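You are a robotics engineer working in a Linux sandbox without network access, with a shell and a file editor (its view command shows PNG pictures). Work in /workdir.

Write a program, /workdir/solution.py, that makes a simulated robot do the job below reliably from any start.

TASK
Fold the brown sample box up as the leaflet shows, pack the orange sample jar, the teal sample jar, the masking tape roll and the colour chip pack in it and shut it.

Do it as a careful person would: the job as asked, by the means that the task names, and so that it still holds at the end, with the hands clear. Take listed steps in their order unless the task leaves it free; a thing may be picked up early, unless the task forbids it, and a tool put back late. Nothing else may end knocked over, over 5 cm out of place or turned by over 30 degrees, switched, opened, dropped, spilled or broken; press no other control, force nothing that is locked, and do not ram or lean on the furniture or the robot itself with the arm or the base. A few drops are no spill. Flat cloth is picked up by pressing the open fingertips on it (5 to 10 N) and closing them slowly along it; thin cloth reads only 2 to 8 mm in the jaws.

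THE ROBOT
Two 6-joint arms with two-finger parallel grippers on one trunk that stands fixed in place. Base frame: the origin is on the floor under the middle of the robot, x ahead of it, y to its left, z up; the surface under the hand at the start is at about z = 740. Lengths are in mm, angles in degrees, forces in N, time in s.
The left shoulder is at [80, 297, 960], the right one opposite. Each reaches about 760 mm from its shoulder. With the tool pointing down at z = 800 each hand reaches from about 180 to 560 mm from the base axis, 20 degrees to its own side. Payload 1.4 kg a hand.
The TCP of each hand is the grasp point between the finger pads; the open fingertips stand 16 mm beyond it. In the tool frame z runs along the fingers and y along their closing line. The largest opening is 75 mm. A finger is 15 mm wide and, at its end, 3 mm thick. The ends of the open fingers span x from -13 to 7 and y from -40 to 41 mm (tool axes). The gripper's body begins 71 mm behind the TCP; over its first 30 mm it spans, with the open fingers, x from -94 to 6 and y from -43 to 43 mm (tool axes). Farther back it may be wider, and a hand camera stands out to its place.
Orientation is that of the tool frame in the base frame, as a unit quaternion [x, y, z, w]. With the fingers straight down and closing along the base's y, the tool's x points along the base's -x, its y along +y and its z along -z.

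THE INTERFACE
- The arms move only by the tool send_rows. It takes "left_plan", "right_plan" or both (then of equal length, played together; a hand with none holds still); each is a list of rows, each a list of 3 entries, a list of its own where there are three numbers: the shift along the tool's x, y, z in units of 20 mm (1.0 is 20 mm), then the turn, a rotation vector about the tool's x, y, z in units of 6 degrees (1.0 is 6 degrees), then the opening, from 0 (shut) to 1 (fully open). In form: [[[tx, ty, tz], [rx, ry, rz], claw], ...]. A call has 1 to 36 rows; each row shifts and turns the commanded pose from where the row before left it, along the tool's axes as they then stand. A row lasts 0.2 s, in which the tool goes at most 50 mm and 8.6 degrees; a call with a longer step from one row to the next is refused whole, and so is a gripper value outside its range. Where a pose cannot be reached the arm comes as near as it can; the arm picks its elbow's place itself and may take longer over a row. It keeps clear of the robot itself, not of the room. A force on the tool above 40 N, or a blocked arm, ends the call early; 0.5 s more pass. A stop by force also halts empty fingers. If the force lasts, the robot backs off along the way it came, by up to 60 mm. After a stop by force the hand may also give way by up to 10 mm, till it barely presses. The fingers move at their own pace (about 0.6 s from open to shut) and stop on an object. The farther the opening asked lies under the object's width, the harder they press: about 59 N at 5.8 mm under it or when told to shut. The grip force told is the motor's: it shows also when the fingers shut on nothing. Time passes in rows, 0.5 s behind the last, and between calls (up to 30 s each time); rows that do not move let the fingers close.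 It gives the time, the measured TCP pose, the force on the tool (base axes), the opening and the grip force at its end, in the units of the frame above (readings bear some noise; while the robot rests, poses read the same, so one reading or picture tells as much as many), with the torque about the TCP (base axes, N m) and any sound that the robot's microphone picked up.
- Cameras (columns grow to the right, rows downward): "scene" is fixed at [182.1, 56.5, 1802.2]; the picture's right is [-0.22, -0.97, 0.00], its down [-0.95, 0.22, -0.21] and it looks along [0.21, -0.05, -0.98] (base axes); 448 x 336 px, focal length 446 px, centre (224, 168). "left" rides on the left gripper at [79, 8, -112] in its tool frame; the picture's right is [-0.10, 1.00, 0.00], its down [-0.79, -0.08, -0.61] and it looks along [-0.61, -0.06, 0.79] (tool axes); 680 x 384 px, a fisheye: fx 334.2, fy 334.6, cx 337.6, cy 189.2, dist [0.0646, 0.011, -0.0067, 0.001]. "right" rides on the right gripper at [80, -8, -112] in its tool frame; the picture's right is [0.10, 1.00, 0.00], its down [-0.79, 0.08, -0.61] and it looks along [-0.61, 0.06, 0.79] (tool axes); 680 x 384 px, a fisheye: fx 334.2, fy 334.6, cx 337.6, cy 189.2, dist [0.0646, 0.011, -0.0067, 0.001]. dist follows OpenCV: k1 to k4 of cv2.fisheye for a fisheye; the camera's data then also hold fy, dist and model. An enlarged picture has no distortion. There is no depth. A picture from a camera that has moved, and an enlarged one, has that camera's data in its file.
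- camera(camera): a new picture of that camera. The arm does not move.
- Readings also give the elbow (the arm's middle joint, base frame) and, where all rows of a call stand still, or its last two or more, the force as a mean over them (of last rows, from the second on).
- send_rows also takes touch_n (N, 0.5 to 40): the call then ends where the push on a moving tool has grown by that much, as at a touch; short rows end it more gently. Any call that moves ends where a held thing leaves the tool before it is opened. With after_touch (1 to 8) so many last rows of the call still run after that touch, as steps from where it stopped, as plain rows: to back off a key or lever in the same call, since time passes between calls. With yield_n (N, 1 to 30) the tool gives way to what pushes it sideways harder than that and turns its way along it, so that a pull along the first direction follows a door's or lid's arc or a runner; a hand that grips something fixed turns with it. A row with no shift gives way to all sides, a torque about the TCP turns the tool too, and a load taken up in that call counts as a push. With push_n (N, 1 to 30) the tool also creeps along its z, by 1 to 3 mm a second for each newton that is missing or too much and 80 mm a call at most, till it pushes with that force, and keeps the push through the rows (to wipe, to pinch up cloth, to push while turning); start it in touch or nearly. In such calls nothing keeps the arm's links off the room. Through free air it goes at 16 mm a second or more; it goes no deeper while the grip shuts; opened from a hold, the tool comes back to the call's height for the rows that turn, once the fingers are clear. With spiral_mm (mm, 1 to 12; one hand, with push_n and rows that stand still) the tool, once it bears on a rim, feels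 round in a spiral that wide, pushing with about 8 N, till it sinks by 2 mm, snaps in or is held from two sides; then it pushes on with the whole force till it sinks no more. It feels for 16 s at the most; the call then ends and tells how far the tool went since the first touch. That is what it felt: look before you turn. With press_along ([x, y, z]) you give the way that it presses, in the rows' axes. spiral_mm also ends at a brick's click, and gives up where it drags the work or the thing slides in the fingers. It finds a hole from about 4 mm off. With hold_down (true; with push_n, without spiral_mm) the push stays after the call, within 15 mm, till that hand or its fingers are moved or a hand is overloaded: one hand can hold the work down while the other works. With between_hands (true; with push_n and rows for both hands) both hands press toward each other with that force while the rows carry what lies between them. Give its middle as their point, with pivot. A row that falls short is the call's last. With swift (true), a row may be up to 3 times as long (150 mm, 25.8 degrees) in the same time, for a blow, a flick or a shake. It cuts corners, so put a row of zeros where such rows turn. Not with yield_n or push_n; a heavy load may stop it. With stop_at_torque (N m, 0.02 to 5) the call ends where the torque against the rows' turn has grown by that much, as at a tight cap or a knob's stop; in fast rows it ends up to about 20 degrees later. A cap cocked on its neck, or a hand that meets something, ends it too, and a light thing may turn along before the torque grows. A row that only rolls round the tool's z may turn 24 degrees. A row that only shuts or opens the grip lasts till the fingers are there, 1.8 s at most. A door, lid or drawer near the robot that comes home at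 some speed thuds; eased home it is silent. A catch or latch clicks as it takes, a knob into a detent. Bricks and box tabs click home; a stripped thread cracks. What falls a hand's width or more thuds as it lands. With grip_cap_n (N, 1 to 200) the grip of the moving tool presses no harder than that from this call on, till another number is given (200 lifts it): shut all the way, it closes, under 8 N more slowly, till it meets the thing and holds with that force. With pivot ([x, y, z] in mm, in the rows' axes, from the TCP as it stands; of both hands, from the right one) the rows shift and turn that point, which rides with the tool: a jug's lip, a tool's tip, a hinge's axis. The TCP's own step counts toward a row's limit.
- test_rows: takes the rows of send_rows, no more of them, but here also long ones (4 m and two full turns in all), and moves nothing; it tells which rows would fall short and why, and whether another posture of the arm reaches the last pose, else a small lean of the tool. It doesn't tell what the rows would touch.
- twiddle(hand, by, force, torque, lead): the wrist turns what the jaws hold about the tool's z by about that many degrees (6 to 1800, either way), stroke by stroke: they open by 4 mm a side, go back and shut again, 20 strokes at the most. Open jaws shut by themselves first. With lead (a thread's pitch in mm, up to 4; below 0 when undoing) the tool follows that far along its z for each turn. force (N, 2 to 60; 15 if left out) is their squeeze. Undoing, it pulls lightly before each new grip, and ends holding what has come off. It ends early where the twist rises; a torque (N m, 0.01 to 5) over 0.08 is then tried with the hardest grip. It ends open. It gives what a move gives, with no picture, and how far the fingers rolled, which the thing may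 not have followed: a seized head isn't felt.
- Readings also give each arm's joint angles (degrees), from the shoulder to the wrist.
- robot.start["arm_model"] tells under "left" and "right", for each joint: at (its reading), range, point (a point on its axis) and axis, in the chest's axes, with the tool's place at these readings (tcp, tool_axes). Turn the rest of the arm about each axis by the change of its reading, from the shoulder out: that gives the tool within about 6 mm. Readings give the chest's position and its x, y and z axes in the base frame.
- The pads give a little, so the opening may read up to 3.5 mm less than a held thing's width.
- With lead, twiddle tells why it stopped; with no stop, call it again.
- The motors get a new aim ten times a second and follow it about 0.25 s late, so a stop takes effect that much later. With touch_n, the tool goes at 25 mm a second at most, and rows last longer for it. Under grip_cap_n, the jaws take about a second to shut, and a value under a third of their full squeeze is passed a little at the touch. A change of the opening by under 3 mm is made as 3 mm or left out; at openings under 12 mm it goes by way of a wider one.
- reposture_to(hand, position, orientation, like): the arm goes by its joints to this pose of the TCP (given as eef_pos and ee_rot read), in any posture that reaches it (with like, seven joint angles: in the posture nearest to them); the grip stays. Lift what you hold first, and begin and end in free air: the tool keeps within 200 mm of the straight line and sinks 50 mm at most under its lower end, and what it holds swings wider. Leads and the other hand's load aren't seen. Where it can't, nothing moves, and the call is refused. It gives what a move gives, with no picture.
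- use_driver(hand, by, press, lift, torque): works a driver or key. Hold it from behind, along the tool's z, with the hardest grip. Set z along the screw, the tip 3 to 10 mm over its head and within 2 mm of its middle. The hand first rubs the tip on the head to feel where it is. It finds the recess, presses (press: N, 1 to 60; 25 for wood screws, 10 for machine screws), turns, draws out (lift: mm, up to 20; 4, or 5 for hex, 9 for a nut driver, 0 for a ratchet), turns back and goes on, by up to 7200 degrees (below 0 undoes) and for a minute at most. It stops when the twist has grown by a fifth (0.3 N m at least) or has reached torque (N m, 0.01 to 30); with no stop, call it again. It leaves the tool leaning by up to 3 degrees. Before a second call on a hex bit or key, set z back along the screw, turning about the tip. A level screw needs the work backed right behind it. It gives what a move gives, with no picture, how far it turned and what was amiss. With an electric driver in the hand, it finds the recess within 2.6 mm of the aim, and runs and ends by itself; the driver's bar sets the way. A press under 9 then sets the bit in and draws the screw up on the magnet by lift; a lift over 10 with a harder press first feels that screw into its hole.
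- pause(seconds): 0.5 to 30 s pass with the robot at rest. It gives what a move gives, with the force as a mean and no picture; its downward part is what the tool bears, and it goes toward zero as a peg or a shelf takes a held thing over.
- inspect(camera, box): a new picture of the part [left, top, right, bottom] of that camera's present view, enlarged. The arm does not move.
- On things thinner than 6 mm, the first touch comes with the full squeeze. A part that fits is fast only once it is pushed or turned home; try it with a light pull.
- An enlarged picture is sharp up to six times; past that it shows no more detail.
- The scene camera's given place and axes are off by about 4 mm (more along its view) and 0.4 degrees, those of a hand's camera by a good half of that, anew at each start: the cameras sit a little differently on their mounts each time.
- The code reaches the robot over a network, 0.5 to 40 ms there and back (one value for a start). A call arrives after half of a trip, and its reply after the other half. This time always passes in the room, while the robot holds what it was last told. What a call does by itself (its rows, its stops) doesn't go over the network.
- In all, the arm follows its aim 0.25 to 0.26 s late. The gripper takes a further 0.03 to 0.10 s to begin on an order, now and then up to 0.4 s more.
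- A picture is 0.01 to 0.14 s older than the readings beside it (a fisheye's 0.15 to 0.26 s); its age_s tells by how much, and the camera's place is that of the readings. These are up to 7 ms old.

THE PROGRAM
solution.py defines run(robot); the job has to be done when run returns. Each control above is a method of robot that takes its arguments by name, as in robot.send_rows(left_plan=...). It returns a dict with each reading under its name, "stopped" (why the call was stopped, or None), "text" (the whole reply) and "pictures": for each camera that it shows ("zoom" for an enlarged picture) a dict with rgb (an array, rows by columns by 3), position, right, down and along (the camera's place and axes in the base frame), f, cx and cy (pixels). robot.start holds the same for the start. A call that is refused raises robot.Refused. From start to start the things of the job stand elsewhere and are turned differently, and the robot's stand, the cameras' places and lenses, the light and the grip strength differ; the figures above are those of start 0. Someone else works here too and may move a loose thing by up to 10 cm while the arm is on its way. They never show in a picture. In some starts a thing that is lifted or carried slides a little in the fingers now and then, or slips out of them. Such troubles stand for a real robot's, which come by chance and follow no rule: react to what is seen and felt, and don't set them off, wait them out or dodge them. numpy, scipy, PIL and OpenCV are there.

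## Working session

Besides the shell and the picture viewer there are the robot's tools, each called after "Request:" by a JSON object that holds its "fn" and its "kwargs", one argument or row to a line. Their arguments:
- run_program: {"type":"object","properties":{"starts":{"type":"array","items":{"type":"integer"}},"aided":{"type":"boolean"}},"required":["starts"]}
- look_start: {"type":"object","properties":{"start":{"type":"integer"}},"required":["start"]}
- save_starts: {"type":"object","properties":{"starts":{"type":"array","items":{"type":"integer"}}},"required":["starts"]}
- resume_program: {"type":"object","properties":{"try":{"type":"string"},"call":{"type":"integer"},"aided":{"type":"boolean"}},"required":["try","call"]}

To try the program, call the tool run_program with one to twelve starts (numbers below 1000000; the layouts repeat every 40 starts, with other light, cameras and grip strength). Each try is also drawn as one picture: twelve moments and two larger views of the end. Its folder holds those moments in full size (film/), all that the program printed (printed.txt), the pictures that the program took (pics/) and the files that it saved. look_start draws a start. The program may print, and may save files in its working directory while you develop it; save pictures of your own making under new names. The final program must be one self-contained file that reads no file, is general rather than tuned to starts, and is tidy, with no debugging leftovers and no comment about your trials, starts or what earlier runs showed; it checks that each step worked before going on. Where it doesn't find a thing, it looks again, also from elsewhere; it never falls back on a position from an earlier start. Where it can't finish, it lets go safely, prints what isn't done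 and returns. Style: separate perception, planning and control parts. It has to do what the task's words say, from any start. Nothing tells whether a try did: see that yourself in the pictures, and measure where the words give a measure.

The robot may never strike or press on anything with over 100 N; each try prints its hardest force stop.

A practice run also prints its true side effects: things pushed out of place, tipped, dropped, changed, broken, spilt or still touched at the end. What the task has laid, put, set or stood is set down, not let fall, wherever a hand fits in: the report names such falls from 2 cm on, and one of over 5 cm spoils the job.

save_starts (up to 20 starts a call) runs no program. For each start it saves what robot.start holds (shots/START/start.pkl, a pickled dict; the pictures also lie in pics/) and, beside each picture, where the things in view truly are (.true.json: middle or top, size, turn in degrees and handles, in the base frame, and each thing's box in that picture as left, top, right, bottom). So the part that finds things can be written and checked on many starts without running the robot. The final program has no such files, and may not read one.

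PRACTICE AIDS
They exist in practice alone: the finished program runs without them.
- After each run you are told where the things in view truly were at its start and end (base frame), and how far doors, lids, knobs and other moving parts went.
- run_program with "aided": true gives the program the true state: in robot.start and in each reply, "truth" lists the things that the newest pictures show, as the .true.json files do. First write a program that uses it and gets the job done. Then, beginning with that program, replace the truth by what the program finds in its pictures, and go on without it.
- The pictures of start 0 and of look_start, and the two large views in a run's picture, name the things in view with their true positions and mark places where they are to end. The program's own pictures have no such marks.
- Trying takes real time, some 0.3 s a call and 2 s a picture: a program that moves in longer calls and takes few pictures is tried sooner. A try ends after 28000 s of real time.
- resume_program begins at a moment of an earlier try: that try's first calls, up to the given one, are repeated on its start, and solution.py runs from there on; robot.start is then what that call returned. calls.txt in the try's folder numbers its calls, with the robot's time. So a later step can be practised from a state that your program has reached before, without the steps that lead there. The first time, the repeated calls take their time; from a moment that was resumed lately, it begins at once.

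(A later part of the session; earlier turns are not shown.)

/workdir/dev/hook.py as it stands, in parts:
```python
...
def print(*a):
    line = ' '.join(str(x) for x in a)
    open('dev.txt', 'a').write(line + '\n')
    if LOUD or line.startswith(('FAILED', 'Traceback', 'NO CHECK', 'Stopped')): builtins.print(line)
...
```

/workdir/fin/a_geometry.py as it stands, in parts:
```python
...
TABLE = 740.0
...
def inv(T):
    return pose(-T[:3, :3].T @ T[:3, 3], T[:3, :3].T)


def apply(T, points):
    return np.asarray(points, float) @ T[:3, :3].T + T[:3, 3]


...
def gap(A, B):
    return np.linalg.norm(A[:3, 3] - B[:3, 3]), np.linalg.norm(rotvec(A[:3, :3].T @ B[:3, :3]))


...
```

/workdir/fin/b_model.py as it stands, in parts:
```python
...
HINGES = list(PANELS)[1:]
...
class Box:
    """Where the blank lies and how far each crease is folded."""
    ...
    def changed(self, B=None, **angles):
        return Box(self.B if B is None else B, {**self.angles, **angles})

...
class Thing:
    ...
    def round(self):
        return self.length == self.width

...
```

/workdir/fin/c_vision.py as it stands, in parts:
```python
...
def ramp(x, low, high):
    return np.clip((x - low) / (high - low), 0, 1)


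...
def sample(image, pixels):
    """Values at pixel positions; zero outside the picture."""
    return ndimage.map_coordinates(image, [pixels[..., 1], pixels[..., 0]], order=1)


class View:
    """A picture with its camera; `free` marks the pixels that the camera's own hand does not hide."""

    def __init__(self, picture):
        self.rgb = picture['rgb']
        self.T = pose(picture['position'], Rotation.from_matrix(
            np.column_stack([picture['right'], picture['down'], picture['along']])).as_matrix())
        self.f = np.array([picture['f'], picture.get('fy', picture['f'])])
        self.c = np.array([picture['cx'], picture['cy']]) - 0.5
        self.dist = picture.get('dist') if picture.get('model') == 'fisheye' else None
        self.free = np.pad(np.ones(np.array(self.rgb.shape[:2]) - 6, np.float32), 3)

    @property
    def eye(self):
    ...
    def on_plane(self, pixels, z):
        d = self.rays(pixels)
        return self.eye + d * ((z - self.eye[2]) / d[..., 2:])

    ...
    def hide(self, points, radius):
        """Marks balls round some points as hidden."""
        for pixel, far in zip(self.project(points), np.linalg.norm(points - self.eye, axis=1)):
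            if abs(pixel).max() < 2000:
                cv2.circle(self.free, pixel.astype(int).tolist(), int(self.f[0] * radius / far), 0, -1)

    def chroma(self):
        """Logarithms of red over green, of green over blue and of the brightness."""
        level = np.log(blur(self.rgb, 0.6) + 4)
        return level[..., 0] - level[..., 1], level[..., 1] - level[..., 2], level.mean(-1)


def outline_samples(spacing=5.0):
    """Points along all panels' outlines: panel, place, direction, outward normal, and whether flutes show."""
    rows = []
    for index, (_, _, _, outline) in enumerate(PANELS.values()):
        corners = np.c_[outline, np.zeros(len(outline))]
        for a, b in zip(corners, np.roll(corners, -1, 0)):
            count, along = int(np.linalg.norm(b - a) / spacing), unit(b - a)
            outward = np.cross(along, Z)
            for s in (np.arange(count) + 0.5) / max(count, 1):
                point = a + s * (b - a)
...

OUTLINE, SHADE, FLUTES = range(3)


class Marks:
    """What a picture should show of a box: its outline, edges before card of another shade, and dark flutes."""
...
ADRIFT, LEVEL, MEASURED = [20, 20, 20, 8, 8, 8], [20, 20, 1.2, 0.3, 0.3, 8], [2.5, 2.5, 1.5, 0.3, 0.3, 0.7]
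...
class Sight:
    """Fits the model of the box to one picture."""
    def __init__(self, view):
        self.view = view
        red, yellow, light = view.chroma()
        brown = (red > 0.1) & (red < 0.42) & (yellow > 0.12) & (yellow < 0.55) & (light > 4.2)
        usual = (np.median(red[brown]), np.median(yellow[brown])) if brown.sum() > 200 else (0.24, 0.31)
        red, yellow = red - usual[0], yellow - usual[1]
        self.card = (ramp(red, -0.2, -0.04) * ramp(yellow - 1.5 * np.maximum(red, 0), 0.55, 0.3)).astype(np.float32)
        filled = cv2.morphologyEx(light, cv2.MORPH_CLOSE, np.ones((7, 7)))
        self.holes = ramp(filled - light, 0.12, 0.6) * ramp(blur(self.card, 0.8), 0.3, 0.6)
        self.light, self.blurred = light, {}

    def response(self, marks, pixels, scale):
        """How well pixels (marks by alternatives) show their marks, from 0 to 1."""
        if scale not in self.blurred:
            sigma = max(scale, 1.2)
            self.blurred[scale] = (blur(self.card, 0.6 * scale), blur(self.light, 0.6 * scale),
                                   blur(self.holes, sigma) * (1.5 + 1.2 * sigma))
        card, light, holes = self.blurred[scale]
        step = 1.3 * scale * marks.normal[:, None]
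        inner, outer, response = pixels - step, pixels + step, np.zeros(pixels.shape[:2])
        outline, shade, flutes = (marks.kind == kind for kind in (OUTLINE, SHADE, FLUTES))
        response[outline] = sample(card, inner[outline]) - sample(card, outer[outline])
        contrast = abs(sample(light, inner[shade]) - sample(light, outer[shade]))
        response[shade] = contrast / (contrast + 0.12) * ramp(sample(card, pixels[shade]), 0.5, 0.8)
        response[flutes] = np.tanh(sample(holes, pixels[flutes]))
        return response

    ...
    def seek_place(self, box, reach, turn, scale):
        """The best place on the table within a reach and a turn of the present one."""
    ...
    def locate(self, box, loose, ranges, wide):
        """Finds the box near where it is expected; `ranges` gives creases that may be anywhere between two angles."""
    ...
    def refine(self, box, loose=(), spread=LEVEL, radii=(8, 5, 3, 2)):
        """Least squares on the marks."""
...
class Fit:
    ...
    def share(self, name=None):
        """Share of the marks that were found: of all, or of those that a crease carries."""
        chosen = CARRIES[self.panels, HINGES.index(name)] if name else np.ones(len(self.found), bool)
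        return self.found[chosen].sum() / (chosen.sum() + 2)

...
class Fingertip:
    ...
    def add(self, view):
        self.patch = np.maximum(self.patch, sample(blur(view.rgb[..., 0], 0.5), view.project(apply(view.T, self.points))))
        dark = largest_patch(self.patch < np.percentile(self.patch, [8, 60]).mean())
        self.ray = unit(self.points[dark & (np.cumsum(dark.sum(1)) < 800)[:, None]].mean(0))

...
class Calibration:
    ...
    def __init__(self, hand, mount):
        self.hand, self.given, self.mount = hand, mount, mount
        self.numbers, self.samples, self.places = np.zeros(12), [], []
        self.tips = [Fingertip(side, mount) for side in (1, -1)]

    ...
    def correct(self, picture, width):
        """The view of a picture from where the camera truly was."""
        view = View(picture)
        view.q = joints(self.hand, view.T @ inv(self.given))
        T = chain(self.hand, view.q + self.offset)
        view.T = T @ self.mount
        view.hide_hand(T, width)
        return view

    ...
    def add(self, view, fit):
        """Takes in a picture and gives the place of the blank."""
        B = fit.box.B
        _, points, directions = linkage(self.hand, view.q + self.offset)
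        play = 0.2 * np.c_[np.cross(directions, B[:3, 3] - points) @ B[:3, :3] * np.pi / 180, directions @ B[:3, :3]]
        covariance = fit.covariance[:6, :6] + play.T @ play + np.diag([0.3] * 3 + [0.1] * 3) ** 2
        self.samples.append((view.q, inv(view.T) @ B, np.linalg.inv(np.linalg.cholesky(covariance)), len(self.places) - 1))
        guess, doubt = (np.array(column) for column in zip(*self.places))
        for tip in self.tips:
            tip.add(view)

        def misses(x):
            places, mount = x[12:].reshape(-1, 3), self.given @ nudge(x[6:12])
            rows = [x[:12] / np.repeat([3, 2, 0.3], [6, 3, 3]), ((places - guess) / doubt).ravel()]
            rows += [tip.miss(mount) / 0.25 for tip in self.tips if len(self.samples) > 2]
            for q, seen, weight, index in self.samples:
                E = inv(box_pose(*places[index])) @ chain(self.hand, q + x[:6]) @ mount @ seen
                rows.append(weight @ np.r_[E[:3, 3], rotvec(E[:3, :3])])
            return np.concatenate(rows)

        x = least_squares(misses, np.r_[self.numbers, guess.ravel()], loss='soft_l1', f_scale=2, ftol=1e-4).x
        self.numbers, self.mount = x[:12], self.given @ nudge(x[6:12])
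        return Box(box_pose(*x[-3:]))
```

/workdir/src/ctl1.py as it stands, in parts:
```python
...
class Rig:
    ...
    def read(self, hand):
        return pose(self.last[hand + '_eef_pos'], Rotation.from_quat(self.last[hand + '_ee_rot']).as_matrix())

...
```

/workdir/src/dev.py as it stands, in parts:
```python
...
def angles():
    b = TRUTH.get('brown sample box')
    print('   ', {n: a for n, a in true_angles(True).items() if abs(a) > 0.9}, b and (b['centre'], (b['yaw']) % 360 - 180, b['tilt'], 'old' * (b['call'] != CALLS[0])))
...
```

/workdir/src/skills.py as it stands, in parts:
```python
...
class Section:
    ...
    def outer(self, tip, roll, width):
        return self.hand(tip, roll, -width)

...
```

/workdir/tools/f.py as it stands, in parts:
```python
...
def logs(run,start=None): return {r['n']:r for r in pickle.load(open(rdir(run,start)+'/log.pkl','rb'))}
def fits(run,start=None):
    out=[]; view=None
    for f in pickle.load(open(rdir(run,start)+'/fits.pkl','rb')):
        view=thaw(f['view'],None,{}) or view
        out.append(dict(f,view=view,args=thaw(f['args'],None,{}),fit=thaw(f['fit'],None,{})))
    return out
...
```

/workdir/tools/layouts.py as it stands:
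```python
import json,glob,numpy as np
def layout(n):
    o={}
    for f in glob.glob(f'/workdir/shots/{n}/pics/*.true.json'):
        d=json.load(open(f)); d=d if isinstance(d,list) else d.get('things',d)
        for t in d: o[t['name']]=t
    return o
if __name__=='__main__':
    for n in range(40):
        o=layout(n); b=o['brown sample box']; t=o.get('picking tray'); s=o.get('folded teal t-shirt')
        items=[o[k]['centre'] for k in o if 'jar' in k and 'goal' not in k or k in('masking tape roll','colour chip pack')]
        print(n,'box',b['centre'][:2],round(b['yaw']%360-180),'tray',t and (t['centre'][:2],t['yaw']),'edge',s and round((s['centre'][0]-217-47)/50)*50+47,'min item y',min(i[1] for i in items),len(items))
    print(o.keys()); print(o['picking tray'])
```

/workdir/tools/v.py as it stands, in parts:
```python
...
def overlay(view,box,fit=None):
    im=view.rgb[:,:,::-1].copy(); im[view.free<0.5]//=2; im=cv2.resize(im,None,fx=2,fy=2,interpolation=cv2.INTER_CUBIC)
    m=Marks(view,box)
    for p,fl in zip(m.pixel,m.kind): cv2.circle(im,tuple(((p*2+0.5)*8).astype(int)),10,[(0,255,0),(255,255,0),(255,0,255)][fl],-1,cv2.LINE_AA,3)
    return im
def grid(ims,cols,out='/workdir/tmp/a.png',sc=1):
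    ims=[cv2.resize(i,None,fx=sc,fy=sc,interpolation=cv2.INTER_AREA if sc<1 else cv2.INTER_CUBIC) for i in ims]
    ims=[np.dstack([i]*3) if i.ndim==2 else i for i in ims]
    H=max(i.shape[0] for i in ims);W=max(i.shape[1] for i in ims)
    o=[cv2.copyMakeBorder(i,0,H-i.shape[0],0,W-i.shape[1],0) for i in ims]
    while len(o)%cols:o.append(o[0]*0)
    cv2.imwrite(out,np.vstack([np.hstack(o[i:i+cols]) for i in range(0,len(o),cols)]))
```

```bash
cd /workdir && cp -r fin fin_067 && python3 - <<'E'
import re
p='fin/c_vision.py'; s=open(p).read()
s=s.replace('''        self.free = np.pad(np.ones(np.array(self.rgb.shape[:2]) - 6, np.float32), 3)
''','''        self.free = np.pad(np.ones(np.array(self.rgb.shape[:2]) - 6, np.float32), 3)
        self.brown = brown
''')
s=s.replace('''    """A picture with its camera; `free` marks the pixels that the camera's own hand does not hide."""

    def __init__(self, picture):''','''    """A picture with its camera. `free` marks the pixels that no hand hides, `brown` is the card's colour in this camera."""

    def __init__(self, picture, brown=None):''')
s=s.replace('''        return level[..., 0] - level[..., 1], level[..., 1] - level[..., 2], level.mean(-1)
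''','''        return level[..., 0] - level[..., 1], level[..., 1] - level[..., 2], level.mean(-1)

    def card_colour(self, blank=None):
        """The usual colour of the brown pixels; given the flat blank, of those that show it."""
        red, yellow, light = self.chroma()
        brown = (red > 0.1) & (red < 0.42) & (yellow > 0.12) & (yellow < 0.55) & (light > 4.2)
        if blank:
            rows, columns = np.indices(brown.shape)
            u, v, _ = np.moveaxis(apply(inv(blank.B), self.on_plane(np.dstack([columns, rows]), TABLE)), -1, 0)
            brown &= (abs(u) < 80) & (v > -330) & (v < 180)
        return (np.median(red[brown]), np.median(yellow[brown])) if brown.sum() > 200 else (0.2, 0.3)
''')
s=s.replace('''        brown = (red > 0.1) & (red < 0.42) & (yellow > 0.12) & (yellow < 0.55) & (light > 4.2)
        usual = (np.median(red[brown]), np.median(yellow[brown])) if brown.sum() > 200 else (0.24, 0.31)
        red, yellow = red - usual[0], yellow - usual[1]
''','''        usual = view.brown or view.card_colour()
        red, yellow = red - usual[0], yellow - usual[1]
''')
s=s.replace('''        outline, shade, flutes = (marks.kind == kind for kind in (OUTLINE, SHADE, FLUTES))
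        response[outline] = sample(card, inner[outline]) - sample(card, outer[outline])
        contrast = abs(sample(light, inner[shade]) - sample(light, outer[shade]))
        response[shade] = contrast / (contrast + 0.12) * ramp(sample(card, pixels[shade]), 0.5, 0.8)
''','''        outline, shade, flutes = (marks.kind == kind for kind in (OUTLINE, SHADE, FLUTES))
        inside, outside = sample(card, inner), sample(card, outer)
        contrast = abs(sample(light, inner) - sample(light, outer))
        response[outline] = (inside - outside + GAIN * inside * ramp(outside, 0.3, 0.6) * contrast / (contrast + HALF))[outline]
        response[shade] = (contrast / (contrast + 0.12) * ramp((inside + outside) / 2, 0.5, 0.8))[shade]
''')
s=s.replace('OUTLINE, SHADE, FLUTES = range(3)','OUTLINE, SHADE, FLUTES = range(3)\nGAIN, HALF = 0.7, 0.25')
s=s.replace('''        self.numbers, self.samples, self.places = np.zeros(12), [], []''','''        self.numbers, self.samples, self.places, self.browns = np.zeros(12), [], [], []''')
s=s.replace('''        view = View(picture)
        view.q''','''        view = View(picture, tuple(np.median(self.browns, 0)) if self.browns else None)
        view.q''')
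s=s.replace('''        for tip in self.tips:
            tip.add(view)
''','''        self.browns.append(view.card_colour(fit.box))
        for tip in self.tips:
            tip.add(view)
''')
open(p,'w').write(s)
E
cat > tmp/e1.py <<'E'
exec(open('/workdir/tools/f.py').read())
import sys
def browns(run,st):
    L=logs(run,st); out={'left':[],'right':[]}; F=fits(run,st)
    for f in F:
        f['hand']=min('left','right',key=lambda h:np.linalg.norm(L[f['n']]['arms'][h]['at'][:3,3]-f['view'].eye))
        if f['kind']=='flat' and f['fit'].share()>0.6: out[f['hand']].append(f['view'].card_colour(f['fit'].box))
    for f in F: f['view'].brown=tuple(np.median(out[f['hand']],0))
    return F
if __name__=='__main__':
  rows=[]
  for st in map(int,sys.argv[1:]):
    F=browns('067',st)
    for f in F:
        if f['kind'] not in ('align','locate') or (f['kind']=='locate' and f['args'][3]): continue
        if st==17 and f['n']>510 or st==5 and f['n']>240: continue
        tb=Box(f['truth'][0],{k:v for k,v in f['truth'][1].items() if k in HINGES}); r=[]
        for GAIN in (0,0.7):
            s=Sight(f['view'])
            fit=s.locate(*f['args']) if f['kind']=='locate' else s.refine(f['args'][0],spread=MEASURED,radii=(12,8,5,3,2))
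            r.append(fit)
        err=lambda fit:max(abs(fit.box.angles[n]-tb.angles[n]) for n in (f['args'][2] if f['kind']=='locate' else []) or ['back'])
        row=[st,f['n'],f['kind']=='locate',f['hand']=='left']+[x.share() for x in [f['fit']]+r]+[err(x) for x in [f['fit']]+r]+[gap(f['fit'].box.B,x.box.B)[0] for x in r]
        rows.append(row)
        if min(row[4:7])<0.6 or max(row[7:10])>5 or max(row[10:])>1.5: print('%2d %3d loc%d L%d sh %.2f %.2f %.2f  ang %3.0f %3.0f %3.0f  d %.1f %.1f'%tuple(row))
  print(np.round(np.median(rows,0),2).tolist())
E
(python3 tmp/e1.py 1 2 5 > tmp/e1a.txt &  python3 tmp/e1.py 8 17 37 > tmp/e1b.txt; wait); cat tmp/e1a.txt tmp/e1b.txt
```

```text
 1 120 loc1 L0 sh 0.84 0.84 0.96  ang  94  94   0  d 0.0 0.7
 1 123 loc0 L0 sh 0.49 0.49 0.49  ang   0   0   0  d 0.0 0.1
 1 134 loc1 L0 sh 0.76 0.76 0.78  ang  51  51  52  d 0.0 0.1
 1 155 loc1 L0 sh 0.84 0.84 0.84  ang  97  97  97  d 0.0 0.3
 1 158 loc0 L0 sh 0.49 0.49 0.49  ang   0   0   0  d 0.0 0.3
 1 172 loc1 L0 sh 0.74 0.74 0.77  ang  49  49  51  d 0.0 0.5
 1 191 loc1 L0 sh 0.85 0.85 0.86  ang  96  96  96  d 0.0 0.3
 1 194 loc0 L0 sh 0.49 0.49 0.49  ang   0   0   0  d 0.0 0.3
 1 208 loc1 L0 sh 0.75 0.75 0.76  ang  61  61  63  d 0.0 0.4
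 1 229 loc1 L0 sh 0.83 0.83 0.83  ang  91  91  91  d 0.0 0.3
 2 129 loc0 L0 sh 0.83 0.83 0.93  ang   0   0   0  d 0.0 1.7
 2 283 loc1 L0 sh 0.93 0.93 0.94  ang   6   1   1  d 0.0 0.2
 2 340 loc1 L1 sh 0.87 0.87 0.95  ang   0   0   1  d 0.1 1.6
 2 343 loc0 L1 sh 0.46 0.68 0.91  ang   0   0   0  d 0.7 2.1
 2 359 loc0 L1 sh 0.60 0.83 0.95  ang   0   0   0  d 1.5 2.4
 5 165 loc1 L0 sh 0.48 0.51 0.66  ang  64  64  64  d 0.5 2.1
[2.0, 175.5, 1.0, 0.0, 0.87, 0.86, 0.9, 0.3, 0.3, 0.27, 0.02, 0.51]
 8 108 loc1 L0 sh 0.59 0.59 0.69  ang   0   0   0  d 0.0 0.5
 8 159 loc1 L0 sh 0.79 0.79 0.80  ang  45  45  35  d 0.0 0.5
 8 296 loc0 L1 sh 0.48 0.66 0.88  ang   0   0   0  d 1.7 2.2
 8 308 loc1 L1 sh 0.80 0.81 0.93  ang   0   0   1  d 0.4 1.9
 8 312 loc0 L1 sh 0.22 0.47 0.86  ang   0   0   0  d 1.1 1.9
 8 315 loc1 L1 sh 0.53 0.64 0.80  ang   1   1   1  d 1.9 2.6
 8 318 loc1 L1 sh 0.42 0.56 0.80  ang   1   1   0  d 4.6 4.9
 8 321 loc1 L1 sh 0.41 0.51 0.96  ang   0   0   0  d 1.3 1.1
 8 324 loc1 L1 sh 0.53 0.64 0.87  ang   1   1   1  d 1.9 3.2
 8 327 loc1 L1 sh 0.52 0.64 0.86  ang   1   1   1  d 2.0 3.2
17 419 loc0 L1 sh 0.76 0.76 0.91  ang   0   0   0  d 0.1 2.6
17 429 loc1 L1 sh 0.48 0.52 0.57  ang  47  39  57  d 0.7 0.9
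17 432 loc1 L1 sh 0.34 0.34 0.36  ang  16  20  20  d 0.4 1.9
17 441 loc0 L0 sh 0.59 0.58 0.62  ang   0   0   0  d 0.2 0.1
17 471 loc0 L0 sh 0.57 0.57 0.57  ang   0   0   0  d 0.0 0.4
17 483 loc0 L1 sh 0.43 0.44 0.42  ang   0   0   0  d 0.2 0.5
17 506 loc1 L1 sh 0.58 0.57 0.60  ang   0   0   0  d 0.3 3.9
17 509 loc0 L1 sh 0.35 0.34 0.50  ang   0   0   0  d 0.1 0.1
37 106 loc1 L0 sh 0.87 0.87 0.75  ang   0   0  93  d 0.0 0.9
37 339 loc0 L1 sh 0.63 0.53 0.81  ang   0   0   0  d 0.7 0.4
[17.0, 243.0, 1.0, 0.0, 0.86, 0.85, 0.88, 0.36, 0.34, 0.37, 0.05, 0.47]
```

```bash
cd /workdir && cat > tmp/p1.py <<'E'
exec(open('/workdir/tmp/e1.py').read().split("if __name__")[0])
ims=[]
for st,n in ((1,134),(1,155),(8,159),(37,106)):
    f=[f for f in browns('067',st) if f['n']==n and f['kind']=='locate'][0]
    s=Sight(f['view']); fit=s.locate(*f['args']); name=list(f['args'][2])[0]
    box=s.seek_place(f['args'][0],18,6,5)
    def merit(box,angle):
        marks=Marks(s.view,box.changed(**{name:angle}),every=2); return s.merit(marks,marks.pixel[:,None],3)[0]
    print(st,n,name,f['args'][0].angles[name],fit.box.angles[name],f['truth'][1][name], np.array(box.place)-fit.box.place)
    for b in (box,fit.box): print(np.array([merit(b,a) for a in range(-4,113,4)]).round().astype(int))
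    ims.append(overlay(f['view'],fit.box))
grid(ims,2,'/workdir/tmp/a.png',0.6)
E
python3 tmp/p1.py
```

```text
1 134 far 18 36.07680771029405 87.9 [ 2.  -0.4 -0.2]
[29 29 29 30 30 31 32 35 38 40 39 39 37 36 34 34 33 32 32 33 34 35 35 35 33 31 27 24 24 24]
[32 33 33 34 35 36 39 41 45 46 44 43 40 37 34 32 32 31 32 32 33 33 34 32 31 31 28 25 25 25]
1 155 far 84.76 -9.135815796961774 88.0 [-3.   1.4  0.3]
[39 35 30 27 26 25 24 23 21 24 23 23 23 24 24 24 24 23 23 23 23 26 29 27 21 17 16 15 16 17]
[40 34 32 31 30 29 28 26 24 25 26 25 25 27 27 26 26 27 26 25 25 26 30 32 27 20 19 18 19 19]
8 159 near 84.76 105.57765960048374 70.6 [-1.1  1.   0.1]
[55 55 54 54 54 54 54 54 54 54 53 51 51 49 45 39 59 65 76 75 69 68 67 65 65 75 75 76 77 75]
[55 55 55 55 55 55 55 55 55 56 56 55 53 50 43 40 61 65 75 75 68 68 67 69 68 79 79 78 78 77]
37 106 far 84.76 -5.596592767285291 87.9 [ 0.7  3.6 -0.7]
[27 24 22 21 20 19 19 19 19 19 19 19 20 20 20 21 21 21 21 22 21 22 23 26 23 17 14 13 12 11]
[40 36 32 29 28 26 26 24 22 23 24 24 24 24 24 24 25 25 24 24 24 25 27 27 24 20 18 16 17 16]
```

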